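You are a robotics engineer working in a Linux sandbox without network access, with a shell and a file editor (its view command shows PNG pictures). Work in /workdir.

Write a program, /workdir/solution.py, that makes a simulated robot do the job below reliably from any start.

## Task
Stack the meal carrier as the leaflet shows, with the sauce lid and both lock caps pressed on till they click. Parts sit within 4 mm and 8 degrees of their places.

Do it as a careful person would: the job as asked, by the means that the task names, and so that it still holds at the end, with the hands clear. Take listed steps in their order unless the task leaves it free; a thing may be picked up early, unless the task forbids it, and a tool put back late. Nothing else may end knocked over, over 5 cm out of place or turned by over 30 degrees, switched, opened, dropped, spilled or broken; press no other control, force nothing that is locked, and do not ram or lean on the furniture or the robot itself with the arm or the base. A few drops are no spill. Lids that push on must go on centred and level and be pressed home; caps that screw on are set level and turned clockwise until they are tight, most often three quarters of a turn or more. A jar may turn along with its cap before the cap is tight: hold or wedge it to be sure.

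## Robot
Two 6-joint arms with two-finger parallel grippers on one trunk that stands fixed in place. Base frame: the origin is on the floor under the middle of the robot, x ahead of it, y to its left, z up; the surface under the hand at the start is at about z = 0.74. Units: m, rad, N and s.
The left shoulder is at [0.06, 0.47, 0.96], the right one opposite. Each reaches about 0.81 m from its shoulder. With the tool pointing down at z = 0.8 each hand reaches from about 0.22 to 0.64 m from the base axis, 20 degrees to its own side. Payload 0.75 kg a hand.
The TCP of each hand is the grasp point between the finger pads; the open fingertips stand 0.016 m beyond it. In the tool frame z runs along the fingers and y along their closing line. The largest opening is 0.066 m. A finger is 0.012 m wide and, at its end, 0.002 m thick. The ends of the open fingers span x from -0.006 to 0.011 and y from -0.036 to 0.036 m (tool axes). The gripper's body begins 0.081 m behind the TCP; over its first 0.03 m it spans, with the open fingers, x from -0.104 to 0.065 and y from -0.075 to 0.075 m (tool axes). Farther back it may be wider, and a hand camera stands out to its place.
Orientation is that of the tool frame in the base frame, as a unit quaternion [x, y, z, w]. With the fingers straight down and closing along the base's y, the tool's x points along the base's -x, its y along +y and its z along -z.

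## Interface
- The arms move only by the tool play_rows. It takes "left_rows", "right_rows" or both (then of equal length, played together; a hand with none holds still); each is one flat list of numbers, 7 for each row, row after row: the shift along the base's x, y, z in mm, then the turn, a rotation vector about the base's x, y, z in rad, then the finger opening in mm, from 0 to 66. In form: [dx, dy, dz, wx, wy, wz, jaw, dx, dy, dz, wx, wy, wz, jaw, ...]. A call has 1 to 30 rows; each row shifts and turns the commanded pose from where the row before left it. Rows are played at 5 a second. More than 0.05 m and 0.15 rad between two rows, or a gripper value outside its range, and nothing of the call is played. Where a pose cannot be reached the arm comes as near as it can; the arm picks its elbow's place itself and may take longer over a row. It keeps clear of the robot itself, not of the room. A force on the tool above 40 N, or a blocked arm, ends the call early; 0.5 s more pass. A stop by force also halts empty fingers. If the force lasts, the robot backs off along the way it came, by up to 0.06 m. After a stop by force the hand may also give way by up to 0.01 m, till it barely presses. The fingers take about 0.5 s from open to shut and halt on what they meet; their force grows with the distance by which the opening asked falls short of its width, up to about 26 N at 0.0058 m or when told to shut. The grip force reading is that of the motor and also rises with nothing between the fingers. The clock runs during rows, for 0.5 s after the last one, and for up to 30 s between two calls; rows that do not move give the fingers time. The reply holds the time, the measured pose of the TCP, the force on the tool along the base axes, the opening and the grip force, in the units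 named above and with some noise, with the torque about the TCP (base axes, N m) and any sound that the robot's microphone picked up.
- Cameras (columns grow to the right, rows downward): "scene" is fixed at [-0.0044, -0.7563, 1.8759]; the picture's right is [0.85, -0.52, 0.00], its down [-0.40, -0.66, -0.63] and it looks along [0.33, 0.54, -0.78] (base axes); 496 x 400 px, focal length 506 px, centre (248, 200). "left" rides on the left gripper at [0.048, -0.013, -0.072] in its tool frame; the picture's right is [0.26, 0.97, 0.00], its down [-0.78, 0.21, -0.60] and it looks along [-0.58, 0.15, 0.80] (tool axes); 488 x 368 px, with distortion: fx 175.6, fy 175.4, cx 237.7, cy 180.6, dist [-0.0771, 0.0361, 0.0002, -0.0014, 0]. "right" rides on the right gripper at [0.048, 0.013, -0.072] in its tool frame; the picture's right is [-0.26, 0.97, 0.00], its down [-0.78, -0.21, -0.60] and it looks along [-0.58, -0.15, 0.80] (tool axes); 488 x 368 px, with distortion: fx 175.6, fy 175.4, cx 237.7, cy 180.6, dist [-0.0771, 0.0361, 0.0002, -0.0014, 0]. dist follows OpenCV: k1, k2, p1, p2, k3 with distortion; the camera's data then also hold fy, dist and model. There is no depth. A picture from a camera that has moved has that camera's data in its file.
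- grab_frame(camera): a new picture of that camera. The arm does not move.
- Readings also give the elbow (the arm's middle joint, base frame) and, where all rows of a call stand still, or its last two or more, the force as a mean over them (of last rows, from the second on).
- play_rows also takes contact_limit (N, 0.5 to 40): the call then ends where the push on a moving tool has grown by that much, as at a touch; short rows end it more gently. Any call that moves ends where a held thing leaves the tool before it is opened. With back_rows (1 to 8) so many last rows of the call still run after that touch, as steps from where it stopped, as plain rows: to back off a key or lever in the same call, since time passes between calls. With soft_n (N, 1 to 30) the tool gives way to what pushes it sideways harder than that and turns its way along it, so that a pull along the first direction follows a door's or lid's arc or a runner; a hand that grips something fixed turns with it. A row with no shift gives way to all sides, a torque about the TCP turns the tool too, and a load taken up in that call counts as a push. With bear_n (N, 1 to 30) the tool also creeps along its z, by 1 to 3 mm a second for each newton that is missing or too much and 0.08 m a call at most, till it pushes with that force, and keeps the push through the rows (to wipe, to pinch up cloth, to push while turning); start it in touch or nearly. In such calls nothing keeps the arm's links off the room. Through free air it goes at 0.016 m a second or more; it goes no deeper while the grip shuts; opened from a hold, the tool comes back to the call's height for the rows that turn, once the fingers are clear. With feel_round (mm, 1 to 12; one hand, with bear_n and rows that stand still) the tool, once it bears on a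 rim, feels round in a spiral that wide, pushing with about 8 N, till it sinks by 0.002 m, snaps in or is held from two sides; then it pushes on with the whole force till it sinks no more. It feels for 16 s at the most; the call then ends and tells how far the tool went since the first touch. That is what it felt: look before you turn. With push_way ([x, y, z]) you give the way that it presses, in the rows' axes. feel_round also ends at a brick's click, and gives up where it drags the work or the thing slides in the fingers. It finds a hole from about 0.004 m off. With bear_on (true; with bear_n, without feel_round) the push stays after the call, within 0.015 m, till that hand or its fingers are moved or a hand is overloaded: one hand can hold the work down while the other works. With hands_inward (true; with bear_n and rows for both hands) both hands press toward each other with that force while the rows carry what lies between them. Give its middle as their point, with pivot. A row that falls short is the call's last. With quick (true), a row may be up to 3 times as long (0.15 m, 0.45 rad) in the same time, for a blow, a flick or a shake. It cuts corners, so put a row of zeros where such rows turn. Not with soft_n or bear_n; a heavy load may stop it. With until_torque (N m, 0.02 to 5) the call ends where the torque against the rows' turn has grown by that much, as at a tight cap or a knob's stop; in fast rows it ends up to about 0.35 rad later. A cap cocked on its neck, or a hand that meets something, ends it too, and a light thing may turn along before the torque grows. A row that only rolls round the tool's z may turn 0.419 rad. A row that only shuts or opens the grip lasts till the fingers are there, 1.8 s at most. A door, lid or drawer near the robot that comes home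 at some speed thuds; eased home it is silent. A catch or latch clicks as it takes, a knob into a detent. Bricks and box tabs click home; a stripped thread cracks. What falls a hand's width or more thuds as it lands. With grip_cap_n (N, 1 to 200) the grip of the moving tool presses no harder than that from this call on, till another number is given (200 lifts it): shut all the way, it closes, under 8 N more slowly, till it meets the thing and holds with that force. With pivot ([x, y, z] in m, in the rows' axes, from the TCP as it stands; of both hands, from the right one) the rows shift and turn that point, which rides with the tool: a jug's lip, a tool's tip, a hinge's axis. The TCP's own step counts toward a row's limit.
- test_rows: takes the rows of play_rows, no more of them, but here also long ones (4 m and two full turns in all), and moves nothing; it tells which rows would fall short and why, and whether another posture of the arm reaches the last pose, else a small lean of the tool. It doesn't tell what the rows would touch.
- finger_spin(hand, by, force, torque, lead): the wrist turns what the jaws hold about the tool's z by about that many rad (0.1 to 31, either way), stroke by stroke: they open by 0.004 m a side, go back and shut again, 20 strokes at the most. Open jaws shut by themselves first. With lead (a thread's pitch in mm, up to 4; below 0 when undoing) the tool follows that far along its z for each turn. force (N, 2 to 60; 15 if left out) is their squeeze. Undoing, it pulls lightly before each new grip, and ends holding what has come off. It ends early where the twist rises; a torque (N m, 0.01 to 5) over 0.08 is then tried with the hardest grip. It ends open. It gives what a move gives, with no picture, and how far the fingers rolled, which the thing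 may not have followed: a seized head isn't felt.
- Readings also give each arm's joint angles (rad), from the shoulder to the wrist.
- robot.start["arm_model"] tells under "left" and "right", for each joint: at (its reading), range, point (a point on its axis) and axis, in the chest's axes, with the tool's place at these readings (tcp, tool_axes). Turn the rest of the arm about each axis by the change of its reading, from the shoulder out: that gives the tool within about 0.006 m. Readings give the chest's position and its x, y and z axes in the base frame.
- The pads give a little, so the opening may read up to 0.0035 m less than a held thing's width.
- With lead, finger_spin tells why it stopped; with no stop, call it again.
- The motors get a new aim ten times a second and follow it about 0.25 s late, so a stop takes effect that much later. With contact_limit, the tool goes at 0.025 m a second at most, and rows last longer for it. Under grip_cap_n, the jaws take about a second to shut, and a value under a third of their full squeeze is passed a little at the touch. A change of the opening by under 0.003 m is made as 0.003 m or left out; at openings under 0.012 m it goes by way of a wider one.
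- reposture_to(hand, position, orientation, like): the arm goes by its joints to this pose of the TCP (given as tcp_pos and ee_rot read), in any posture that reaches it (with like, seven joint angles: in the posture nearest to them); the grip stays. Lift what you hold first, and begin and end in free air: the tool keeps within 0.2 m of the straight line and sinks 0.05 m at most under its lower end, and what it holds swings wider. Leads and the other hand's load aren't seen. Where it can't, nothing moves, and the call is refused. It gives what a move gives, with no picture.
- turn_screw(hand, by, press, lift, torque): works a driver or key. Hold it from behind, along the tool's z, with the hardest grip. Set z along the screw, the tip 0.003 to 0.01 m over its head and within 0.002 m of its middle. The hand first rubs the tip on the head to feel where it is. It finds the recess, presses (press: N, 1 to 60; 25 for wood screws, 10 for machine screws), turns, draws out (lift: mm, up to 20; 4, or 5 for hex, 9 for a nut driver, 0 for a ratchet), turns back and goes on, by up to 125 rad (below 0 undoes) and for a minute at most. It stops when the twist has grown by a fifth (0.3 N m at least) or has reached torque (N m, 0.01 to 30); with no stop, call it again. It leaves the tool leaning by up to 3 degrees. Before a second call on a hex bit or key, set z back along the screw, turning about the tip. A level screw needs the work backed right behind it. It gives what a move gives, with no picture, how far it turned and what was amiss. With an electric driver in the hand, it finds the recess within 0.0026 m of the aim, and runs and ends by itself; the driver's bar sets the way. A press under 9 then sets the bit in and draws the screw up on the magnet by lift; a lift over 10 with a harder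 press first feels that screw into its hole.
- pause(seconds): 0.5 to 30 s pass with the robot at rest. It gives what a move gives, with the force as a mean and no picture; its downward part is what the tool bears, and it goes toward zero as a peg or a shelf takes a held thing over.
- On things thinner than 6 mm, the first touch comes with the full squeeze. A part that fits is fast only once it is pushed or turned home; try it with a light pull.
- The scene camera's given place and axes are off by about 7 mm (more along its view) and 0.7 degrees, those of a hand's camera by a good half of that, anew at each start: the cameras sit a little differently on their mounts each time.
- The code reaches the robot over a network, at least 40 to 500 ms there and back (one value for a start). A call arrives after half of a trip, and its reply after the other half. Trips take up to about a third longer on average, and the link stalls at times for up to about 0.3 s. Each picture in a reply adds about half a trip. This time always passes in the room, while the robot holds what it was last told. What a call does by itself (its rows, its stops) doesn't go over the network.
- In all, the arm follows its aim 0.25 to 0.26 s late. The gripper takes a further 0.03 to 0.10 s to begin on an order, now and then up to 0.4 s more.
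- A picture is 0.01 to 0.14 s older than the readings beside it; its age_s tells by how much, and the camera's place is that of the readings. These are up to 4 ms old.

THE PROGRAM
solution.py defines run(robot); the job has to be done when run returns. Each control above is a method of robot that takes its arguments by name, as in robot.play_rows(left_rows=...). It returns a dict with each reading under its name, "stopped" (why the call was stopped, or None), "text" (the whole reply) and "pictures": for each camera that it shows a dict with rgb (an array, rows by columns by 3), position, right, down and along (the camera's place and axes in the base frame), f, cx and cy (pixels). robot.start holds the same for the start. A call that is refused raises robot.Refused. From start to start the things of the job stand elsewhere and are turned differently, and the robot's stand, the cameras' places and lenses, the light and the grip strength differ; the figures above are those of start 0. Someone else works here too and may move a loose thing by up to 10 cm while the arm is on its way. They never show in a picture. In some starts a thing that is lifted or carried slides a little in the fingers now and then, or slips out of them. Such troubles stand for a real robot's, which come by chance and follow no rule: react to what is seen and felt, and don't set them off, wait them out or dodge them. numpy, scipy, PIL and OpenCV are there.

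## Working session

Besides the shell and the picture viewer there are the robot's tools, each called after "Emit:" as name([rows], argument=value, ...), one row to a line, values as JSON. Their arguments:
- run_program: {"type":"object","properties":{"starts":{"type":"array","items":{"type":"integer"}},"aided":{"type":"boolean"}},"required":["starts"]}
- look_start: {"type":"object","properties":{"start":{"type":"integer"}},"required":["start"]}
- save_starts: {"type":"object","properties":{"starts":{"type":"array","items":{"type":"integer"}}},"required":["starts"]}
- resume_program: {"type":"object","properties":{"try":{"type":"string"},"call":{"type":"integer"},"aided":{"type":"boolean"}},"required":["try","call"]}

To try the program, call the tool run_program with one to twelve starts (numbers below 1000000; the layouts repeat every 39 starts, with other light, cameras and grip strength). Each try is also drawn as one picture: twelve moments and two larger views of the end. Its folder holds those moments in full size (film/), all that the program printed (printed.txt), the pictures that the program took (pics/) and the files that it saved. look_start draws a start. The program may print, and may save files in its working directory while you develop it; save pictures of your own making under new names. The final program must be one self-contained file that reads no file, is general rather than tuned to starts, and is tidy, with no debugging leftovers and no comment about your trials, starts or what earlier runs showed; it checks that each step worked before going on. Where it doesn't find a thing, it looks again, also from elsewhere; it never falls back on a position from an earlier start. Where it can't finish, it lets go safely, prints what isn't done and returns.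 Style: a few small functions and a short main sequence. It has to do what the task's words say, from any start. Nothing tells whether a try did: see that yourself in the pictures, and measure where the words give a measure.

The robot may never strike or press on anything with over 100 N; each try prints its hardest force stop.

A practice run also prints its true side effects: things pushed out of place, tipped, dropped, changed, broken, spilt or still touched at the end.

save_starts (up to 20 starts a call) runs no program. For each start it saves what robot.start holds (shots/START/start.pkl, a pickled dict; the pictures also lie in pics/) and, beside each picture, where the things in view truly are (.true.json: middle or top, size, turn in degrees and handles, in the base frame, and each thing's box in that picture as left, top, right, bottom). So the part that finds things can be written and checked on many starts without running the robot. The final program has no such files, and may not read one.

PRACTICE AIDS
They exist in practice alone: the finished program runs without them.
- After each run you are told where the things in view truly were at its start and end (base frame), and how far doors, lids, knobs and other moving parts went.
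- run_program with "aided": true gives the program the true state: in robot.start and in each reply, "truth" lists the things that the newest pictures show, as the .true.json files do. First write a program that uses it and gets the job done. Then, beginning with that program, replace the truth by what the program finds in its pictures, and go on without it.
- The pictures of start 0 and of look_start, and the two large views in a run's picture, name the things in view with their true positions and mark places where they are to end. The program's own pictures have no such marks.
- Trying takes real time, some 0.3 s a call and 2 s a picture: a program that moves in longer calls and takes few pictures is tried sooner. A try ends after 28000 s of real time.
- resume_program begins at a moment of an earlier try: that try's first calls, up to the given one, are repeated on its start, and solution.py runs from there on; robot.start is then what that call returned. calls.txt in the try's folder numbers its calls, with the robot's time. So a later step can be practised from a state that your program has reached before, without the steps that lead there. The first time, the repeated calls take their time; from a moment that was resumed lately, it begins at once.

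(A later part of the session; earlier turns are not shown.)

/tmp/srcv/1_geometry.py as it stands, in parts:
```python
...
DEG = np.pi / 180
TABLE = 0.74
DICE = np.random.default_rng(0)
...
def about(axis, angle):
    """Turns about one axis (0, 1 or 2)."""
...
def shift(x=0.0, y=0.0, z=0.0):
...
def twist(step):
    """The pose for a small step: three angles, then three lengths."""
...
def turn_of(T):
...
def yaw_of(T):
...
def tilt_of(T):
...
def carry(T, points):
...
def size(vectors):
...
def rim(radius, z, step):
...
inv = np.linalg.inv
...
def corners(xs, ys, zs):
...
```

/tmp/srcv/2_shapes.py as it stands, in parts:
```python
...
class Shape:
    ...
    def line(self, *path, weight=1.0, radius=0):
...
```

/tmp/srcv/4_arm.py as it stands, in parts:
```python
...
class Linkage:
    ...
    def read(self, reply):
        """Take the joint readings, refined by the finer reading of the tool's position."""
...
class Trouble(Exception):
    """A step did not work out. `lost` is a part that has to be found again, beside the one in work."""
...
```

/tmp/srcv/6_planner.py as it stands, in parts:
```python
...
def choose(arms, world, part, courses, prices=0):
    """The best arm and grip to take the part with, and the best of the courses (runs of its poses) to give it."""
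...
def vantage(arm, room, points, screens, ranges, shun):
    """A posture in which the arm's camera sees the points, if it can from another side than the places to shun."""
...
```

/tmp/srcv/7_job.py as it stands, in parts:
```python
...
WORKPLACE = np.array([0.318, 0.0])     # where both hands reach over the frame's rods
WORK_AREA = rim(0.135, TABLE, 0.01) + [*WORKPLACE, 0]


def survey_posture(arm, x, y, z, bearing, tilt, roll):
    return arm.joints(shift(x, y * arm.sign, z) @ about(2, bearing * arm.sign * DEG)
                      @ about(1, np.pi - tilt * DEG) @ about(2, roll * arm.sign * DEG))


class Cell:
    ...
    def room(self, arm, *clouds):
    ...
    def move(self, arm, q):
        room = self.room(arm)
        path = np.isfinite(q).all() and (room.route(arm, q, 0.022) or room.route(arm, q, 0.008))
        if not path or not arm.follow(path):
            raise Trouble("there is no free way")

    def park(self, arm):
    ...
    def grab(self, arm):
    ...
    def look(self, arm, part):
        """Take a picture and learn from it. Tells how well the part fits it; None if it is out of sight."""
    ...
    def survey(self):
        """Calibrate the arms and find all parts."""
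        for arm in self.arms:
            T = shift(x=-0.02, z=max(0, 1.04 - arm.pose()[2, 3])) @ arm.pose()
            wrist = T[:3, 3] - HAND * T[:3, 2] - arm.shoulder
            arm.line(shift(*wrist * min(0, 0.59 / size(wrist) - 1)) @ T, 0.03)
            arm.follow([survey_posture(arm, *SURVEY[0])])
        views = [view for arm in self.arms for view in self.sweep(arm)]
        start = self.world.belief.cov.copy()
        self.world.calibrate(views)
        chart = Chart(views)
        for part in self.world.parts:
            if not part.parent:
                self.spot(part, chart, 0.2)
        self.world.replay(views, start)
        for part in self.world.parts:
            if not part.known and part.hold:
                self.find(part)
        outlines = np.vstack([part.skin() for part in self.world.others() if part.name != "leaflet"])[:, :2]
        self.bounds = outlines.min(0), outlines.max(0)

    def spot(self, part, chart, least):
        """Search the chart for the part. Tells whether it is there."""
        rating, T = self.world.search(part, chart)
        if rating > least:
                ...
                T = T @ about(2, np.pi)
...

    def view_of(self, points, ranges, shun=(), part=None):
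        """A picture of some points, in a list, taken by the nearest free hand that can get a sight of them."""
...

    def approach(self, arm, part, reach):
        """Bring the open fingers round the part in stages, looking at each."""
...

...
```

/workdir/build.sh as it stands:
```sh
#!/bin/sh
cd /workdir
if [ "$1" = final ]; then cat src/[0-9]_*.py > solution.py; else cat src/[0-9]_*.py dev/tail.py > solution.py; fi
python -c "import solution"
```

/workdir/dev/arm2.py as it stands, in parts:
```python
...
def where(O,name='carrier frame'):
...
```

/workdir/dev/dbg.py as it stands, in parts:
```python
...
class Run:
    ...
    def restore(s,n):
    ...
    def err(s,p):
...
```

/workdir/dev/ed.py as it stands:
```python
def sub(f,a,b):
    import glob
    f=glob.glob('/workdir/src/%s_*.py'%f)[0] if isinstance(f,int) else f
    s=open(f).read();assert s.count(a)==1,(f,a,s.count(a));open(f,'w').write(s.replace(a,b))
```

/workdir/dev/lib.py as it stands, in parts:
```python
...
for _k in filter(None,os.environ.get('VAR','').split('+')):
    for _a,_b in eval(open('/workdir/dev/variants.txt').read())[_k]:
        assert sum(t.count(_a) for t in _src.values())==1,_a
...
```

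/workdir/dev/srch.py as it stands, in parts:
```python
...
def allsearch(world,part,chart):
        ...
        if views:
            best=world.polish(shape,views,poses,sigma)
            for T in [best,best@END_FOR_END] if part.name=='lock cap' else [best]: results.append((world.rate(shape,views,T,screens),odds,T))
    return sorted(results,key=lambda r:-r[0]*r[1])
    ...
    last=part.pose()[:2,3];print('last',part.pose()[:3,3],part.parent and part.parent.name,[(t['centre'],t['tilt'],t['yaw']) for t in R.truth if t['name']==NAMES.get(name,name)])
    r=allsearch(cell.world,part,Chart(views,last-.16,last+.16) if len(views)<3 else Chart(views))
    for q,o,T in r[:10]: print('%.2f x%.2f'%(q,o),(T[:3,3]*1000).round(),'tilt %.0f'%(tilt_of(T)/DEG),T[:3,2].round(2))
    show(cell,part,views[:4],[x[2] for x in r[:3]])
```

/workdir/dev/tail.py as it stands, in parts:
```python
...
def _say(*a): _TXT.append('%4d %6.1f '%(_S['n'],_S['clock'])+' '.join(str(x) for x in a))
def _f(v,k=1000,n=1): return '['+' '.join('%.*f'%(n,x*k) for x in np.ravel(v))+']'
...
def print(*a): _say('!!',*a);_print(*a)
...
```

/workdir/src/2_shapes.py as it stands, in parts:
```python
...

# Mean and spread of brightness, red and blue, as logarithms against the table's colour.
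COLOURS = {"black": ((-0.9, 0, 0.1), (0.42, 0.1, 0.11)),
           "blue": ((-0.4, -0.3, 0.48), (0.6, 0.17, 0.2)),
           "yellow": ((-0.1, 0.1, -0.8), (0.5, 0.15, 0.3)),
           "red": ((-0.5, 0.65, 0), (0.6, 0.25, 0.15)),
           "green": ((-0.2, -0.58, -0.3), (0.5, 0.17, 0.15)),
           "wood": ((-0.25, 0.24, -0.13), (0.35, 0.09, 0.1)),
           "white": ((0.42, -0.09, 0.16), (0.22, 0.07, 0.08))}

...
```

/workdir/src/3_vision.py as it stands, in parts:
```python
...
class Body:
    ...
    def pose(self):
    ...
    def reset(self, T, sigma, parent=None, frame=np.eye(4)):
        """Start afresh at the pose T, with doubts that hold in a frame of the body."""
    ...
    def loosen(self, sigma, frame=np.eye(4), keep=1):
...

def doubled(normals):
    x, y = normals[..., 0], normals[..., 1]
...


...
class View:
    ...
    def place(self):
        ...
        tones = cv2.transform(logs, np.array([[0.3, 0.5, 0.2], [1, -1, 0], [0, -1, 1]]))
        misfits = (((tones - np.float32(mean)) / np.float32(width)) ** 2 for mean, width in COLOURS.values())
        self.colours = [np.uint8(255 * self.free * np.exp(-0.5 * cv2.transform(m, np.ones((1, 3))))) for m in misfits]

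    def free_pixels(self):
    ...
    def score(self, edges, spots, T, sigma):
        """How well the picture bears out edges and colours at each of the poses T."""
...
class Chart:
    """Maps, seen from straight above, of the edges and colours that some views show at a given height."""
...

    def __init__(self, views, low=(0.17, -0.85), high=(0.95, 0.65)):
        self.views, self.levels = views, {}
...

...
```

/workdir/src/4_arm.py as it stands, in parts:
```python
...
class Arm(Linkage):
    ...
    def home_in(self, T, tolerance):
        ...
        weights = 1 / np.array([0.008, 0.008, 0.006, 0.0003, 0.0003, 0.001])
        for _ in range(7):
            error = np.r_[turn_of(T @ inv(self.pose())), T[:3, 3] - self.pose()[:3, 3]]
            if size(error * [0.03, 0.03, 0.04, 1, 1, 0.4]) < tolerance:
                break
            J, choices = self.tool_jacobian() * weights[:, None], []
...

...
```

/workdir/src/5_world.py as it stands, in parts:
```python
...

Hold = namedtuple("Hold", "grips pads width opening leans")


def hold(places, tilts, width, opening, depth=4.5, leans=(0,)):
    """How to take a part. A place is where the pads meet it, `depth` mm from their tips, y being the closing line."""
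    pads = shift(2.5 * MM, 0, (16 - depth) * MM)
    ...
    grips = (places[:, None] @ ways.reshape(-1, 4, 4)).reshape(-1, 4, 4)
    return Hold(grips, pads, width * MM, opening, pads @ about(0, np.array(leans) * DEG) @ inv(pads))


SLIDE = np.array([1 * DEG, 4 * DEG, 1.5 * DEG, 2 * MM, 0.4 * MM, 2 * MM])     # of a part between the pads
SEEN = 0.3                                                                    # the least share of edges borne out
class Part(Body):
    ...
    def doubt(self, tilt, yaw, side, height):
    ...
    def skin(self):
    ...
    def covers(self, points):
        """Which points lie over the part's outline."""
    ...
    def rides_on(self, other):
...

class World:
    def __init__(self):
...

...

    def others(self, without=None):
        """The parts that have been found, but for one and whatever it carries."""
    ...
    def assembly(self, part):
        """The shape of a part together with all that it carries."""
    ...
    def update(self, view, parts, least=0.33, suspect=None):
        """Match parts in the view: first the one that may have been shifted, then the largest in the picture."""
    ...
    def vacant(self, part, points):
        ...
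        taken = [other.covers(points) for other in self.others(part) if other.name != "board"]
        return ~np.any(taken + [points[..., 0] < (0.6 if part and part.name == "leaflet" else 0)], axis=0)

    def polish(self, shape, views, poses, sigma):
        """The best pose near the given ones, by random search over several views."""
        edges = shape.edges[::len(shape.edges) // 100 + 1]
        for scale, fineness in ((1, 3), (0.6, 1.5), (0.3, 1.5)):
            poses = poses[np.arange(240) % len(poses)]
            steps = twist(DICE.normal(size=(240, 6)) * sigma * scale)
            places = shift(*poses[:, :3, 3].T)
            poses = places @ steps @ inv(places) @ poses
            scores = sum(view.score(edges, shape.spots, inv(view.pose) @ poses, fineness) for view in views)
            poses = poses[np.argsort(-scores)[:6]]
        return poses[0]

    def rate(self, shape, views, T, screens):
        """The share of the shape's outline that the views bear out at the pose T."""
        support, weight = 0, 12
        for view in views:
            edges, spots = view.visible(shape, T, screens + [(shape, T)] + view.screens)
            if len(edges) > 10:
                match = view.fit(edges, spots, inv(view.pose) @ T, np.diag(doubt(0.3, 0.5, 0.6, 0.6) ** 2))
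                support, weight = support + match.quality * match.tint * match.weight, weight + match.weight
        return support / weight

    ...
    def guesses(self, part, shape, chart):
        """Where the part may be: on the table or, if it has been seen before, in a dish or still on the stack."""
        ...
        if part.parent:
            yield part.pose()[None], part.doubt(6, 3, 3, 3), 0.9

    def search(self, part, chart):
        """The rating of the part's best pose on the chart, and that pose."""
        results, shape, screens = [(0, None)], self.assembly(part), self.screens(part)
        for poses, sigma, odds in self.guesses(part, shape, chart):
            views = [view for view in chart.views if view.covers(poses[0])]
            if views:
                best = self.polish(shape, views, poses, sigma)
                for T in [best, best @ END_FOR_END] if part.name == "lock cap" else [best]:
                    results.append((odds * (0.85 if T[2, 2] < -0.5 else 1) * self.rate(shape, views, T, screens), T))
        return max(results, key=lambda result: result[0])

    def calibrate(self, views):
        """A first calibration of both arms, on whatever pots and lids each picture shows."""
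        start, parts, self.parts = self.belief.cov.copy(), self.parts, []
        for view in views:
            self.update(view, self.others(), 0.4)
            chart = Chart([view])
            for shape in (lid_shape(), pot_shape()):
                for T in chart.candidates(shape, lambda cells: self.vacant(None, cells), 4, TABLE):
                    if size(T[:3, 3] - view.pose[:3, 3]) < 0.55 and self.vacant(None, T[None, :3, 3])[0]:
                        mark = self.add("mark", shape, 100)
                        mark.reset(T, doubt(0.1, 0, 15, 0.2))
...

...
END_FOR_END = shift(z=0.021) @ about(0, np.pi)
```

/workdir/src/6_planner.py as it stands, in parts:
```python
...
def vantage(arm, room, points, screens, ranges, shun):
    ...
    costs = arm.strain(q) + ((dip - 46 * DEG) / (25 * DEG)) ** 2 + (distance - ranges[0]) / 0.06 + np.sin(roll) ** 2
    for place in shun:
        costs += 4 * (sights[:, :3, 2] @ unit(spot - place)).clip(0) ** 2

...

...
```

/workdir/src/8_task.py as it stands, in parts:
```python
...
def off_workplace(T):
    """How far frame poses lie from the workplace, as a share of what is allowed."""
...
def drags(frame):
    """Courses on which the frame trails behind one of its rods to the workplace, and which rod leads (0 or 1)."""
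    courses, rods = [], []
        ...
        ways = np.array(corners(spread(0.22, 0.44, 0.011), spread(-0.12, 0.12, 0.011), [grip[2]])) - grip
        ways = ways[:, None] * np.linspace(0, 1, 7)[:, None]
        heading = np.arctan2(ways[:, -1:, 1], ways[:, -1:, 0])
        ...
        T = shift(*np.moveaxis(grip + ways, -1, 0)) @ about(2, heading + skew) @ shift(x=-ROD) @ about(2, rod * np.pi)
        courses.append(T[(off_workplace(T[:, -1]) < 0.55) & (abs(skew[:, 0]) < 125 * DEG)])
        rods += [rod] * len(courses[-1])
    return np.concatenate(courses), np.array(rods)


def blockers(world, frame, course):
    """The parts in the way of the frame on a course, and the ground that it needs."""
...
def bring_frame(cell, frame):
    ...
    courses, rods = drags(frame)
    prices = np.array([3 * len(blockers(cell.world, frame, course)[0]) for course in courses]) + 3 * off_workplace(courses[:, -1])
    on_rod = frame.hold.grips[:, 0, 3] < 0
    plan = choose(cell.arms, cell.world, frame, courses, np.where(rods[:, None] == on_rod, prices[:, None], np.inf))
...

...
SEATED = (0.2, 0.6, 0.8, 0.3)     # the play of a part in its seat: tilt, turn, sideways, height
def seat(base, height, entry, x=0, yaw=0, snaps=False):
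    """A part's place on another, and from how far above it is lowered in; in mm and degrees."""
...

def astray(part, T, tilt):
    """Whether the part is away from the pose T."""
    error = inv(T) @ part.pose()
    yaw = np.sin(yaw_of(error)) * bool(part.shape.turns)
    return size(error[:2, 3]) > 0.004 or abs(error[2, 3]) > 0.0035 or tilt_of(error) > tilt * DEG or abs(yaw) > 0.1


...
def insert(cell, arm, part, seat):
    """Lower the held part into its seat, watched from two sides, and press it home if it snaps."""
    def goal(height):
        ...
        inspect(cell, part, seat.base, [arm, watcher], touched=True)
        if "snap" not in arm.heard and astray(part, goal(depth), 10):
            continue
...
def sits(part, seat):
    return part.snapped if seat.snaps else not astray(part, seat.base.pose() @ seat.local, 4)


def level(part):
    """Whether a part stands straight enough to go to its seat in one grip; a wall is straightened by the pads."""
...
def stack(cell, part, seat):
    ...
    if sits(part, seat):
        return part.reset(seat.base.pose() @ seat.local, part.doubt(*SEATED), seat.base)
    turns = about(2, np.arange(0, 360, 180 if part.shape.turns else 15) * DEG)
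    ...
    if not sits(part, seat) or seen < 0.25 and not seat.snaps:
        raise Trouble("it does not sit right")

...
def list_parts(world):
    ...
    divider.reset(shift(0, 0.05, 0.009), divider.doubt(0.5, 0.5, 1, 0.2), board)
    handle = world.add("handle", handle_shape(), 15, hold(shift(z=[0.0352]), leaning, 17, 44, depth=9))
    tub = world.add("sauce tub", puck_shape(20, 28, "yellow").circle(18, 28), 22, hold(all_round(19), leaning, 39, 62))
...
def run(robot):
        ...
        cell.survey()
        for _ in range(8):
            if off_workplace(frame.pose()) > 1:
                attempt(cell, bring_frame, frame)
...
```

```bash
cd /workdir; rm -rf old/src_v4; cp -r src old/src_v4; python - <<'EOF'
import sys;sys.path.insert(0,'/workdir/dev')
from ed import sub
# colours with several modes
sub(2,'''# Mean and spread of brightness, red and blue, as logarithms against the table's colour.
COLOURS = {"black": ((-0.9, 0, 0.1), (0.42, 0.1, 0.11)),
           "blue": ((-0.4, -0.3, 0.48), (0.6, 0.17, 0.2)),
           "yellow": ((-0.1, 0.1, -0.8), (0.5, 0.15, 0.3)),
           "red": ((-0.5, 0.65, 0), (0.6, 0.25, 0.15)),
           "green": ((-0.2, -0.58, -0.3), (0.5, 0.17, 0.15)),
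           "wood": ((-0.25, 0.24, -0.13), (0.35, 0.09, 0.1)),
           "white": ((0.42, -0.09, 0.16), (0.22, 0.07, 0.08))}''',
'''# Mean and spread of brightness, red and blue, as logarithms against the table's colour. Yellow pales in glare.
COLOURS = {"black": [((-0.9, 0, 0.1), (0.42, 0.1, 0.11))],
           "blue": [((-0.4, -0.3, 0.48), (0.6, 0.17, 0.2))],
           "yellow": [((-0.1, 0.1, -0.8), (0.5, 0.15, 0.3)), ((0.35, -0.02, -0.45), (0.25, 0.1, 0.14))],
           "red": [((-0.5, 0.65, 0), (0.6, 0.25, 0.15))],
           "green": [((-0.2, -0.58, -0.3), (0.5, 0.17, 0.15))],
           "wood": [((-0.25, 0.24, -0.13), (0.35, 0.09, 0.1))],
           "white": [((0.42, -0.09, 0.16), (0.22, 0.07, 0.08))]}''')
sub(3,'''        misfits = (((tones - np.float32(mean)) / np.float32(width)) ** 2 for mean, width in COLOURS.values())
        self.colours = [np.uint8(255 * self.free * np.exp(-0.5 * cv2.transform(m, np.ones((1, 3))))) for m in misfits]
''','''        self.colours = [np.uint8(255 * self.free * np.max([likeness(tones, *shade) for shade in shades], axis=0))
                        for shades in COLOURS.values()]
''')
sub(3,'''def doubled(normals):''','''def likeness(tones, mean, width):
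    return np.exp(-0.5 * cv2.transform(((tones - np.float32(mean)) / np.float32(width)) ** 2, np.ones((1, 3))))


def doubled(normals):''')
sub(3,'low=(0.17, -0.85)','low=(0.17, -0.85)')
s=open('src/5_world.py').read()
a=s.index('    def polish(');b=s.index('    def rate(')
s=s[:a]+'''    def polish(self, shape, views, poses, sigma):
        """The best poses near the given ones, by random search; with few views it is thorough and gives several."""
        def ranked(poses, scale, count, fineness=1.5):
            poses = poses[np.arange(count) % len(poses)]
            places = shift(*poses[:, :3, 3].T)
            poses = places @ twist(DICE.normal(size=(count, 6)) * sigma * scale) @ inv(places) @ poses
            return poses[np.argsort(-sum(view.score(edges, shape.spots, inv(view.pose) @ poses, fineness)
                                         for view in views))]

        edges, thorough = shape.edges[::len(shape.edges) // 100 + 1], len(views) < 3
        poses = ranked(poses, 1.3, 3000) if thorough else ranked(poses, 1, 240, 3)
        for _ in range(3 if thorough else 1):
            if len(poses):
                best = ranked(ranked(poses[:1 if thorough else 6], 0.55, 240)[:6], 0.25, 240)[0]
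                yield best
                poses = poses[size(carry(poses, edges[::9, :3]) - carry(best, edges[::9, :3])).mean(1) > 0.005]

'''+s[b:]
a=s.index('    def search(');b=s.index('    def calibrate(')
s=s[:a]+'''    def search(self, part, chart):
        """The ratings and poses of the part's best matches on the chart, one for each place, the best first."""
        results, shape, screens = [], self.assembly(part), self.screens(part)
        for poses, sigma, odds in self.guesses(part, shape, chart):
            views = [view for view in chart.views if view.covers(poses[0])]
            for best in self.polish(shape, views, poses, sigma) if views else ():
                for T in [best, best @ END_FOR_END] if part.name == "lock cap" else [best]:
                    results.append((odds * (0.85 if T[2, 2] < -0.5 else 1) * self.rate(shape, views, T, screens), T))
        results.sort(key=lambda result: -result[0])
        return [(rating, T) for i, (rating, T) in enumerate(results)
                if all(size(T[:2, 3] - better[:2, 3]) > 0.03 for _, better in results[:i])]

    def enter(self, part, T):
        """Note that the part, with all that it carries, has been found at the pose T."""
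        if part.shape.turns == 2 and T[:3, 0] @ part.pose()[:3, 0] < 0:
            T = T @ about(2, np.pi)
        part.reset(T, part.doubt(*(0.1, 2, 3, 0.3) if tilt_of(T) < 0.01 else (5, 5, 3, 3)))
        for other in self.parts:
            other.known |= other.rides_on(part)

'''+s[b:]
s=s.replace("np.diag(doubt(0.3, 0.5, 0.6, 0.6) ** 2))\n                support","np.diag(doubt(0.3, 0.5, 1, 1) ** 2))\n                support")
s=s.replace('''(0.6 if part and part.name == "leaflet" else 0)]''','''(0.6 if part and part.name == "leaflet" else 0.215)]''')
s=s.replace("yield part.pose()[None], part.doubt(6, 3, 3, 3), 0.9","yield part.pose()[None], part.doubt(4, 2, 2, 2), 1.2")
open('src/5_world.py','w').write(s)
s=open('src/7_job.py').read()
s=s.replace('''            if not part.parent:
                self.spot(part, chart, 0.2)
''','''            for rating, T in [] if part.parent else self.world.search(part, chart)[:1]:
                if rating > 0.2:
                    self.world.enter(part, T)
''')
a=s.index('    def spot(');b=s.index('    def approach(')
s=s[:a]+'''    def view_of(self, points, ranges, shun, part):
        """A picture of some points, in a list, taken by the nearest free hand that can get a sight of them."""
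        for arm in sorted(self.arms, key=lambda arm: size(arm.shoulder - points[0])):
            if not arm.held:
                self.park(self.other(arm))
                arm.jaw = 66
                q = vantage(arm, self.room(arm), points, self.world.screens(part), ranges, shun)
                with contextlib.suppress(Trouble):
                    self.move(arm, q)
                    view = self.grab(arm)
                    self.world.update(view, self.world.others(part))
                    return [view]
        return []

    def examine(self, part, T, radius):
        """Search for the part round the pose T, in pictures from two sides: the best rating, pose and pictures."""
        points = carry(T, part.shape.skin[::20])
        ranges = [0.13 + np.ptp(points, axis=0).max() * 0.9, 0.24, 0.33]
        views = self.view_of(points, ranges, (), part)
        for eye in [view.pose[:3, 3] for view in views]:
            views += self.view_of(points, ranges, [eye, np.r_[2 * points.mean(0)[:2] - eye[:2], eye[2]]], part)
        results = views and self.world.search(part, Chart(views, T[:2, 3] - radius, T[:2, 3] + radius))
        return Sighting(*results[0], views) if results else Sighting(0, T, [])

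    def scan(self, part):
        """The likeliest poses of the part on the whole table, from pictures taken at other places each time."""
        places = np.array(corners((0.33, 0.56), (0.42, 0.14, -0.14, -0.42), [TABLE])) + DICE.normal(0, 0.02, (8, 3))
        views = [view for place in sorted(places, key=lambda place: place[1])
                 for view in self.view_of(place[None], [0.3, 0.36], [place + DICE.normal(size=3)], part)]
        return [T for rating, T in self.world.search(part, Chart(views))[:3] if rating > 0.1] if views else []

    def find(self, part):
        """Look for a part again: round its last place, then all over the table."""
        if part.parent and part.parent.name == "board":
            self.find(part.parent)
        best = self.examine(part, part.pose(), 0.16) if part.known else Sighting(0, None, [])
        for T in self.scan(part) if best.rating < SEEN else ():
            if best.rating < SEEN:
                best = max(best, self.examine(part, T, 0.05), key=lambda sighting: sighting.rating)
        if best.rating < 0.2:
            raise Trouble(f"the {part.name} is nowhere to be seen")
        self.world.enter(part, best.pose)
        for view in best.views:
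            self.world.update(view, [part])

'''+s[b:]
s=s.replace('''def survey_posture(''','''Sighting = namedtuple("Sighting", "rating pose views")


def survey_posture(''').replace('''WORK_AREA = rim(0.135, TABLE, 0.01) + [*WORKPLACE, 0]


Sighting''','''WORK_AREA = rim(0.135, TABLE, 0.01) + [*WORKPLACE, 0]

Sighting''')
s=s.replace('''        room = self.room(arm)
        path = np.isfinite(q).all() and (room.route''','''        room = self.room(arm)
        path = q is not None and np.isfinite(q).all() and (room.route''')
open('src/7_job.py','w').write(s)
sub(6,'''    for place in shun:
        costs +=''','''    costs += DICE.uniform(0, 0.4, len(costs))
    for place in shun:
        costs +=''')
sub(8,'''        ways = ways[:, None] * np.linspace(0, 1, 7)[:, None]''','''        ways = ways[:, None] * np.linspace(0, 1, 13)[:, None]''')
sub(8,'''        courses.append(T[(off_workplace(T[:, -1]) < 0.55) & (abs(skew[:, 0]) < 125 * DEG)])
        rods += [rod] * len(courses[-1])
''','''        T = T[(off_workplace(T[:, -1]) < 0.55) & (abs(skew[:, 0]) < 125 * DEG)]
        courses += [T[:, ::2], T[:, :7]]
        rods += [rod] * 2 * len(T)
''')
sub(8,'''"""Courses on which the frame trails behind one of its rods to the workplace, and which rod leads (0 or 1)."""''',
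'''"""Courses on which the frame trails behind a rod to the workplace, or half way, and which rod leads (0 or 1)."""''')
sub(8,'''    prices = np.array([3 * len(blockers(cell.world, frame, course)[0]) for course in courses]) + 3 * off_workplace(courses[:, -1])
''','''    left = off_workplace(courses[:, -1])
    prices = 3 * (np.array([len(blockers(cell.world, frame, course)[0]) for course in courses]) + left + (left > 0.55))
''')
sub(8,"for _ in range(8):\n            if off_workplace","for _ in range(12):\n            if off_workplace")
sub(8,'''def astray(part, T, tilt):
    """Whether the part is away from the pose T."""
    error = inv(T) @ part.pose()
    yaw = np.sin(yaw_of(error)) * bool(part.shape.turns)
    return size(error[:2, 3]) > 0.004 or abs(error[2, 3]) > 0.0035 or tilt_of(error) > tilt * DEG or abs(yaw) > 0.1
''','''def astray(part, T, rise):
    """Whether the part is away from the pose T, or any point of it is off by more than `rise` in height."""
    error = inv(T) @ part.pose()
    yaw = np.sin(yaw_of(error)) * bool(part.shape.turns)
    heights = (carry(error, part.shape.skin) - part.shape.skin)[:, 2]
    return size(error[:2, 3]) > 0.004 or abs(error[2, 3]) > 0.0035 or abs(heights).max() > rise or abs(yaw) > 0.1
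''')
sub(8,"astray(part, goal(depth), 10)","astray(part, goal(depth), 0.011)")
sub(8,"astray(part, seat.base.pose() @ seat.local, 4)","astray(part, seat.base.pose() @ seat.local, 0.005)")
sub(4,'''        for _ in range(7):
            error = np.r_[turn_of(T @ inv(self.pose())), T[:3, 3] - self.pose()[:3, 3]]
            if size(error * [0.03, 0.03, 0.04, 1, 1, 0.4]) < tolerance:
''','''        for slack in np.linspace(1, 2.4, 13):
            error = np.r_[turn_of(T @ inv(self.pose())), T[:3, 3] - self.pose()[:3, 3]]
            if size(error * [0.03, 0.03, 0.04, 1, 1, tolerance / 0.003]) < tolerance * slack:
''')
EOF
grep -n "SLIDE" src/*.py; grep -n "spot\|close_views\|search" dev/tail.py dev/sv.py dev/plan.py
```

```text
src/5_world.py:16:SLIDE = np.array([1 * DEG, 4 * DEG, 1.5 * DEG, 2 * MM, 0.4 * MM, 2 * MM])     # of a part between the pads
src/5_world.py:42:            root = adjoint(inv(self.local) @ self.hold.pads) * SLIDE * [6, 3, 4, 2.5, 3, 2.5]
src/7_job.py:161:                   SLIDE * [1.5, 0.5, 3 if part.shape.turns else 1, 0.6, 1, 0.6], arm, plan.grip @ hold.pads)
src/8_task.py:86:    part.loosen(SLIDE * (1.2 if touched else 0.5), inv(part.local) @ part.hold.pads)
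dev/tail.py:58:_wrap(World,'search',after=lambda r,w,p,*a,**k:_say('  search',p.name,'%.2f'%r[0],r[1] is not None and _f(r[1][:3,3],n=0)))
dev/sv.py:25:    def search(w,p,c,*a,**k):
dev/sv.py:27:    World.search=search
dev/sv.py:31:ORIG=World.search
```

```bash
cd /workdir; python dev/dbg.py 026_start84:442,453,456,467,470,481
```

```text
26_start84 442 handle 0.5014608404302708 (array([-3. , -3.4, -0.8]), 0, 1)
26_start84 453 handle 0.39382095627898434 (array([-5. , -2.2,  2.1]), 2, 6)
26_start84 456 handle 0.27919133839001997 (array([-5.4, -3.6, -1.1]), 1, 5)
26_start84 467 handle 0.2815874140649232 (array([-5.2, -5.3, -1. ]), 3, 13)
26_start84 470 handle 0.31232909891937416 (array([-5.7, -5.4, -1.3]), 0, 13)
26_start84 481 handle 0.2539439758690979 (array([-6.6, -5.5, -3.9]), 0, 15)
```

View /workdir/v/dbg.png

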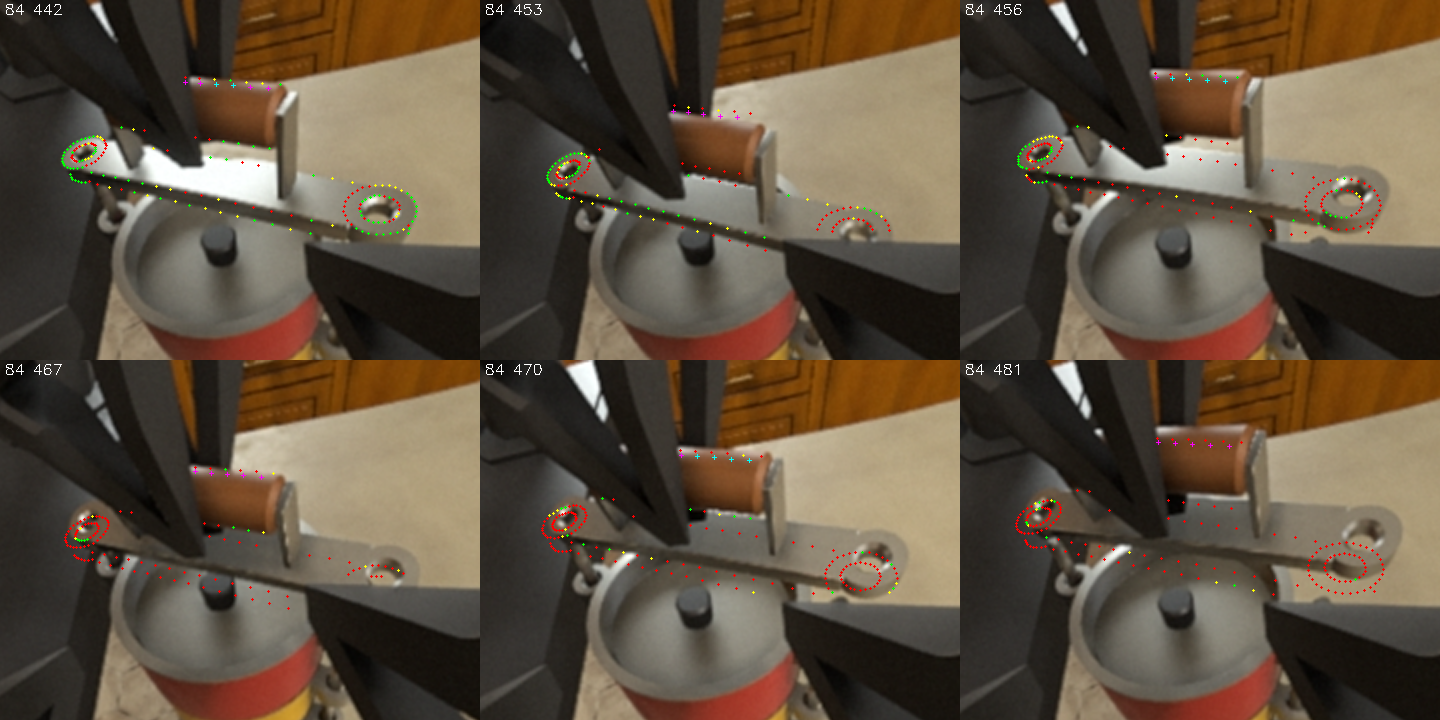

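```bash
cd /workdir; cat > dev/t5.py <<'EOF'
from dbg import *
R=Run('026_start84')
for roll in (0,2,4,7):
  for rep in range(2):
    cell,arm,part=R.restore(452);out=[]
    for n in range(452,482):
        e=R.calls[n][4]
        if 'left_tcp_pos' in e:
            for x in cell.arms: x.read(e)
            first=True
        elif n in R.snaps:
            R.n=n;R.truth=e['truth'];arm=cell.arms['right' in e['pictures']]
            if arm.held:
                touched=n in(452,466,477)
                if n>452: part.loosen(SLIDE*(1.2 if touched else .5),inv(part.local)@part.hold.pads)
                if touched: part.loosen(np.array([roll*DEG,0,0,0,0,0]),shift(z=.0352))
            q=cell.look(arm,part);er=R.err(part);out.append('%.2f %d/%d'%(q,er[1],er[2]))
    print(roll,' | '.join(out),er[0])
EOF
python dev/t5.py
```

```text
0 0.39 1/6 | 0.30 1/6 | 0.49 1/5 | 0.28 1/5 | 0.25 3/13 | 0.25 3/13 | 0.30 2/13 | 0.25 2/13 | 0.27 3/19 | 0.25 3/19 | 0.29 2/15 | 0.23 2/15 [-7.1 -5.3 -6.2]
0 0.39 1/6 | 0.31 1/6 | 0.46 1/5 | 0.28 1/5 | 0.26 3/13 | 0.25 3/13 | 0.27 2/13 | 0.22 2/13 | 0.27 3/19 | 0.22 3/19 | 0.31 2/15 | 0.23 2/15 [-7.1 -5.3 -6.1]
2 0.41 3/6 | 0.41 4/6 | 0.53 4/5 | 0.46 4/5 | 0.29 2/13 | 0.32 2/13 | 0.33 3/13 | 0.40 11/13 | 0.40 11/19 | 0.31 11/19 | 0.39 13/15 | 0.45 14/15 [-3.6 -2.7 -0.4]
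2 0.42 2/6 | 0.40 3/6 | 0.46 4/5 | 0.44 3/5 | 0.20 2/13 | 0.29 2/13 | 0.32 2/13 | 0.37 7/13 | 0.35 7/19 | 0.29 7/19 | 0.40 8/15 | 0.37 10/15 [-5.1 -3.7  2. ]
4 0.44 4/6 | 0.44 5/6 | 0.51 5/5 | 0.49 5/5 | 0.40 10/13 | 0.37 13/13 | 0.31 15/13 | 0.45 13/13 | 0.59 18/19 | 0.45 19/19 | 0.38 20/15 | 0.42 19/15 [-2.9 -2.2 -2.2]
4 0.47 5/6 | 0.45 6/6 | 0.53 6/5 | 0.48 5/5 | 0.42 10/13 | 0.44 12/13 | 0.47 14/13 | 0.46 13/13 | 0.61 18/19 | 0.45 19/19 | 0.38 20/15 | 0.42 19/15 [-2.9 -2.3 -2.2]
7 0.49 6/6 | 0.45 6/6 | 0.53 6/5 | 0.49 5/5 | 0.53 13/13 | 0.44 14/13 | 0.40 16/13 | 0.33 16/13 | 0.58 19/19 | 0.44 19/19 | 0.33 20/15 | 0.41 19/15 [-3.2 -2.5 -1.9]
7 0.48 6/6 | 0.46 6/6 | 0.53 6/5 | 0.48 5/5 | 0.52 13/13 | 0.46 14/13 | 0.48 15/13 | 0.44 15/13 | 0.62 19/19 | 0.44 19/19 | 0.35 20/15 | 0.41 19/15 [-3.  -2.4 -2.1]
```

```bash
cd /workdir; python - <<'EOF'
import sys;sys.path.insert(0,'/workdir/dev')
from ed import sub
sub(5,'"grips pads width opening leans")','"grips pads width opening leans roll")')
sub(5,'''def hold(places, tilts, width, opening, depth=4.5, leans=(0,)):
    """How to take a part. A place is where the pads meet it, `depth` mm from their tips, y being the closing line."""''',
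'''def hold(places, tilts, width, opening, depth=4.5, leans=(0,), roll=0):
    """How to take a part. A place is where the pads meet it, `depth` mm from their tips, y being the closing line.

    The hand may lean sideways as it closes, and a round bar may roll between the pads by some degrees.
    """''')
sub(5,'''pads @ about(0, np.array(leans) * DEG) @ inv(pads))''','''pads @ about(0, np.array(leans) * DEG) @ inv(pads), roll * DEG)''')
sub(8,'''    part.loosen(SLIDE * (1.2 if touched else 0.5), inv(part.local) @ part.hold.pads)
''','''    pads = inv(part.local) @ part.hold.pads
    part.loosen(SLIDE * (1.2 if touched else 0.5), pads)
    part.loosen(np.eye(6)[0] * part.hold.roll * touched, shift(*pads[:3, 3]))
''')
sub(8,"leaning, 17, 44, depth=9)","leaning, 17, 44, depth=9, roll=5)")
sub('dev/tail.py',"""_say('  search',p.name,'%.2f'%r[0],r[1] is not None and _f(r[1][:3,3],n=0)))""","""_say('  search',p.name,*['%.2f %s t%.0f'%(q,_f(T[:3,3],n=0),tilt_of(T)/DEG) for q,T in r[:2]]))""")
sub('dev/srch.py','''            best=world.polish(shape,views,poses,sigma)
            for T in''','''          for best in world.polish(shape,views,poses,sigma):
            for T in''')
sub('dev/srch.py',"r=allsearch(","t0=time.time();r=allsearch(")
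sub('dev/srch.py',"    for q,o,T in r[:10]","    print('%.1f s'%(time.time()-t0))\n    for q,o,T in r[:6]")
EOF
cat dev/sv.py; for a in "026_start113 lock_cap#1 472 476" "026_start114 sauce_tub 233 237" "026_start103 divider 134 138"; do set -- $a; python dev/srch.py $1 "$(echo $2 | tr _ ' ')" $3 $4; done
```

```text
"""offline survey test on the 019 logs"""
from lib import *
NAMES={'blue pot':'blue carrier pot','yellow pot':'yellow carrier pot','red pot':'red carrier pot','lid':'carrier lid','frame':'carrier frame','handle':'carrier handle','leaflet':'meal carrier leaflet','board':'drying board','divider':'pot divider'}
def load(i): return pickle.load(open('/workdir/data/%d.pkl'%i,'rb'))
def err(p,T):
    c=[t for t in T if t['name']==NAMES.get(p.name,p.name)]
    if not c: return 'none'
    X=p.pose();m=carry(X,(p.shape.skin.min(0)+p.shape.skin.max(0))[None]/2)[0] if p.name=='lock cap' else X[:3,3]
    t=min(c,key=lambda t:size(m[:2]-t['centre'][:2]))
    return ((m[:2]-t['centre'][:2])/MM).round().astype(int).tolist()+([round((yaw_of(X)/DEG-t['yaw']+90)%180-90)] if p.shape.turns else [])+(['tilt %d/%d'%(tilt_of(X)/DEG,t['tilt'])] if t['tilt'] or tilt_of(X)>.03 else [])
def good(p,T):
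    e=err(p,T)
    return e!='none' and max(map(abs,e[:2]))<12 and not isinstance(e[-1],str) and (len(e)<3 or abs(e[2])<4)
class Rb: pass
def do(run):
    T,P=load(run);rb=Rb();rb.start=P[0][1];cell=Cell(rb);list_parts(cell.world);t0=time.time();out=[]
    def sweep(cell,arm):
        V=[]
        for e in P:
            if arm.side==e[0]:
                arm.read(e[1]);V.append(View(arm,e[2]))
        return V
    Cell.find=lambda c,p:print('MISSING',p.name);Cell.sweep=sweep;Arm.line=Arm.follow=lambda *a,**k:True
    s0=ORIG
    def search(w,p,c,*a,**k):
        r=s0(w,p,c,*a,**k);p.r=r[0];return r
    World.search=search
    cell.survey()
    print(run,' '.join('%s:%02d%s'%(p.name[:2]+p.name[-1],p.r*100,'' if good(p,T) else '!%s'%err(p,T)) for p in cell.world.parts if hasattr(p,'r')),'%.0fs'%(time.time()-t0),flush=True)
    return cell
ORIG=World.search
if __name__=='__main__':
    R=sorted(glob.glob('/workdir/runs/019_*'))
    for i in eval(sys.argv[1]): do(i)
last [ 0.5249 -0.4672  0.7491] None [([0.249, 0.027, 0.935], 0, -177.0), ([0.527, -0.452, 0.749], 89, -179.0)]
4.6 s
0.48 x0.95 [ 525. -447.  750.] tilt 90 [-0.01 -1.    0.  ]
0.38 x0.95 [ 525. -468.  750.] tilt 90 [ 0.01  1.   -0.  ]
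0.28 x0.95 [ 573. -412.  759.] tilt 90 [0.38 0.93 0.  ]
0.26 x1.00 [ 523. -456.  740.] tilt 0 [0. 0. 1.]
0.26 x1.00 [ 523. -456.  740.] tilt 0 [0. 0. 1.]
0.25 x1.00 [ 523. -456.  740.] tilt 0 [0. 0. 1.]
last [ 0.6317 -0.249   0.7451] None [([0.638, -0.242, 0.759], 17, 164.0)]
3.2 s
0.39 x0.85 [ 635. -250.  746.] tilt 16 [ 0.28 -0.03  0.96]
0.38 x0.85 [ 634. -249.  745.] tilt 17 [ 0.29 -0.02  0.96]
0.36 x0.85 [ 636. -249.  745.] tilt 16 [ 0.28 -0.03  0.96]
0.15 x1.00 [ 642. -250.  740.] tilt 0 [0. 0. 1.]
0.15 x1.00 [ 642. -250.  740.] tilt 0 [0. 0. 1.]
0.15 x1.00 [ 641. -251.  740.] tilt 0 [0. 0. 1.]
last [ 0.3253 -0.0053  0.7486] blue pot [([0.327, 0.002, 0.765], 0, 156.0)]
3.6 s
0.35 x1.20 [332.  -7. 748.] tilt 4 [0.03 0.06 1.  ]
0.35 x1.20 [332.  -6. 747.] tilt 4 [0.05 0.04 1.  ]
0.38 x1.00 [209. -25. 740.] tilt 0 [0. 0. 1.]
0.37 x1.00 [207. -23. 740.] tilt 0 [0. 0. 1.]
0.30 x1.20 [332.  -6. 744.] tilt 7 [0.06 0.1  0.99]
0.32 x1.00 [208. -24. 740.] tilt 0 [0. 0. 1.]
```

View /workdir/v/dbg.png

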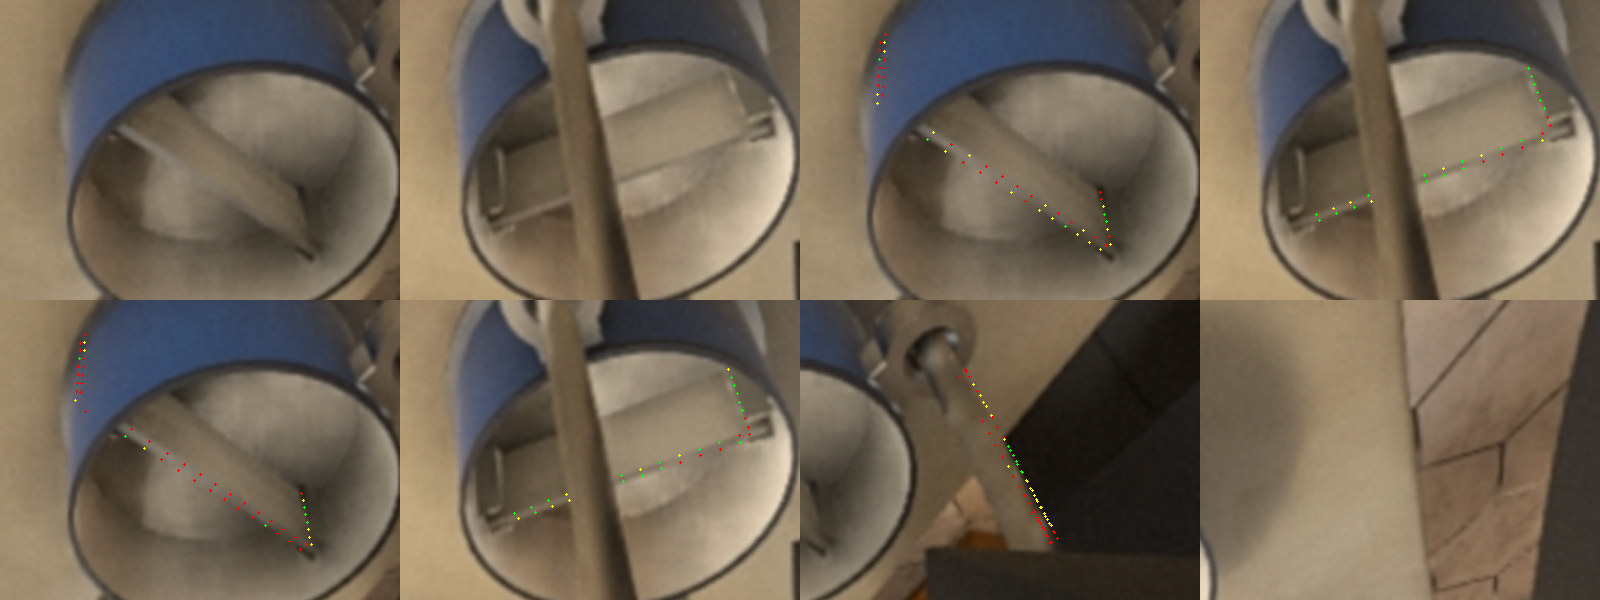

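```bash
cd /workdir; python - <<'EOF'
import sys;sys.path.insert(0,'/workdir/dev')
from ed import sub
s=open('src/7_job.py').read()
a=s.index('    def examine(');b=s.index('    def approach(')
s=s[:a]+'''    def examine(self, part, T, radius):
        """The best sightings of a part round the pose T, in close pictures from two sides."""
        points = carry(T, part.shape.skin[::20])
        ranges = [0.13 + np.ptp(points, axis=0).max() * 0.9, 0.24, 0.33]
        views = self.view_of(points, ranges, (), part)
        for eye in [view.pose[:3, 3] for view in views]:
            views += self.view_of(points, ranges, [eye, np.r_[2 * points.mean(0)[:2] - eye[:2], eye[2]]], part)
        return self.world.search(part, Chart(views, T[:2, 3] - radius, T[:2, 3] + radius))

    def scan(self, part):
        """The best sightings of a part on the whole table, in pictures taken at other places each time."""
        places = np.array(corners((0.33, 0.56), (0.42, 0.14, -0.14, -0.42), [TABLE])) + DICE.normal(0, 0.02, (8, 3))
        views = [view for place in sorted(places, key=lambda place: place[1])
                 for view in self.view_of(place[None], [0.3, 0.36], [place + DICE.normal(size=3)], part)]
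        return self.world.search(part, Chart(views))

    def sightings(self, part):
        """Sightings from close by: first round the part's last place, then all over the table."""
        for sighting in self.examine(part, part.pose(), 0.16)[:2] if part.known else ():
            if size(sighting.pose[:2, 3] - part.pose()[:2, 3]) < 0.035:
                yield sighting
            else:
                yield from self.examine(part, sighting.pose, 0.04)[:1]
        for sighting in self.scan(part)[:3]:
            yield from self.examine(part, sighting.pose, 0.05)[:1]

    def find(self, part):
        """Look for a part again."""
        if part.parent and part.parent.name == "board":
            self.find(part.parent)
        best = Sighting(0, None, [])
        for sighting in self.sightings(part):
            best = sighting if sighting.rating > best.rating else best
            if best.rating > SEEN:
                break
        if best.rating < 0.2:
            raise Trouble(f"the {part.name} is nowhere to be seen")
        self.world.enter(part, best.pose)
        for view in best.views:
            self.world.update(view, [part])

'''+s[b:]
s=s.replace('''
Sighting = namedtuple("Sighting", "rating pose views")
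''','')
s=s.replace('''            for rating, T in [] if part.parent else self.world.search(part, chart)[:1]:
                if rating > 0.2:
                    self.world.enter(part, T)
''','''            for sighting in [] if part.parent else self.world.search(part, chart)[:1]:
                if sighting.rating > 0.2:
                    self.world.enter(part, sighting.pose)
''')
open('src/7_job.py','w').write(s)
sub(5,'''class World:''','''Sighting = namedtuple("Sighting", "rating pose views")


class World:''')
sub(5,'''        """The ratings and poses of the part's best matches on the chart, one for each place, the best first."""
        results, shape, screens = [], self.assembly(part), self.screens(part)
        for poses, sigma, odds in self.guesses(part, shape, chart):''','''        """Sightings of the part on the chart, one for each place, the best first."""
        results, shape, screens = [], self.assembly(part), self.screens(part)
        for poses, sigma, odds in self.guesses(part, shape, chart) if chart.views else ():''')
sub(5,'''        return [(rating, T) for i, (rating, T) in enumerate(results)
                if all(''','''        return [Sighting(rating, T, chart.views) for i, (rating, T) in enumerate(results)
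                if rating > 0.12 and all(''')
sub(5,"            yield part.pose()[None], part.doubt(4, 2, 2, 2), 1.2","            yield part.pose()[None], part.doubt(0.3, 0.3, 0.3, 0.3), 1.3\n            yield part.pose()[None], part.doubt(5, 3, 2.5, 2.5), 0.9")
sub(8,'''        raise Trouble("it does not sit right")''','''        assume_seated(part, seat)
        raise Trouble("it does not seem to sit right")''')
sub(8,'''        return part.reset(seat.base.pose() @ seat.local, part.doubt(*SEATED), seat.base)''','''        return assume_seated(part, seat)''')
sub(8,'''def level(part):''','''def assume_seated(part, seat):
    part.reset(seat.base.pose() @ seat.local, part.doubt(*SEATED), seat.base)


def level(part):''')
sub('dev/tail.py',"for q,T in r[:2]","for q,T,_ in r[:2]")
sub('dev/sv.py',"p.r=r[0]","p.r=r[0][0] if r else 0")
EOF
python dev/srch.py 026_start103 divider 134 138; python dev/plan.py "[10,25]" 1
```

```text
last [ 0.3253 -0.0053  0.7486] blue pot [([0.327, 0.002, 0.765], 0, 156.0)]
3.6 s
0.38 x1.00 [209. -25. 740.] tilt 0 [0. 0. 1.]
0.37 x1.00 [207. -23. 740.] tilt 0 [0. 0. 1.]
0.28 x1.30 [327.  -6. 749.] tilt 4 [0.03 0.06 1.  ]
0.32 x1.00 [208. -24. 740.] tilt 0 [0. 0. 1.]
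0.34 x0.90 [332.  -5. 744.] tilt 5 [0.05 0.06 1.  ]
0.28 x0.90 [333.  -9. 750.] tilt 3 [0.03 0.05 1.  ]
10 ( lid:l15 ) ( han:l15 ) fra:l45 pot:l25 div:r15 lid:l0 pot:l0 ( st:r43 ) st:r0 ( sl:r33 ) sl:r0 lid:r25 pot:l0 lid:r15 han:l15 cap:r15 cap:r15 sim 670 pics 171 cpu 49
25 fra:l60 pot:l25 div:r15 lid:r25 pot:l12 ( st:r39 ) st:r0 ( sl:r39 ) sl:r0 lid:r25 pot:l0 lid:r15 han:l25 cap:r15 cap:r15 sim 609 pics 159 cpu 44
```

```bash
cd /workdir; cat > dev/t6.py <<'EOF'
from dbg import *
import lib
R=Run('026_start88');cell,arm,p=R.restore(78);cell.look(arm,p);world=cell.world;arms=cell.arms
frame=[p for p in world.parts if p.name=='frame'][0]
for it in range(4):
    if off_workplace(frame.pose())<1: break
    t=time.time()
    courses,rods=drags(frame);left=off_workplace(courses[:,-1])
    prices=3*(np.array([len(blockers(world,frame,c)[0]) for c in courses])+left+(left>.55))
    plan=choose(arms,world,frame,courses,np.where(rods[:,None]==(frame.hold.grips[:,0,3]<0),prices[:,None],np.inf))
    print(plan and (plan.arm.side,courses[plan.course][-1][:3,3],yaw_of(courses[plan.course][-1])/DEG,[p.name for p in blockers(world,frame,courses[plan.course])[0]]),time.time()-t)
    frame.reset(courses[plan.course][-1],np.zeros(6))
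EOF
python dev/t6.py; ./build.sh
```

```text
('left', array([0.4908, 0.0588, 0.7401]), np.float64(-14.607721045785869), []) 0.20897603034973145
('right', array([ 0.3196, -0.0018,  0.7401]), np.float64(16.35085248216589), []) 0.3989443778991699
```

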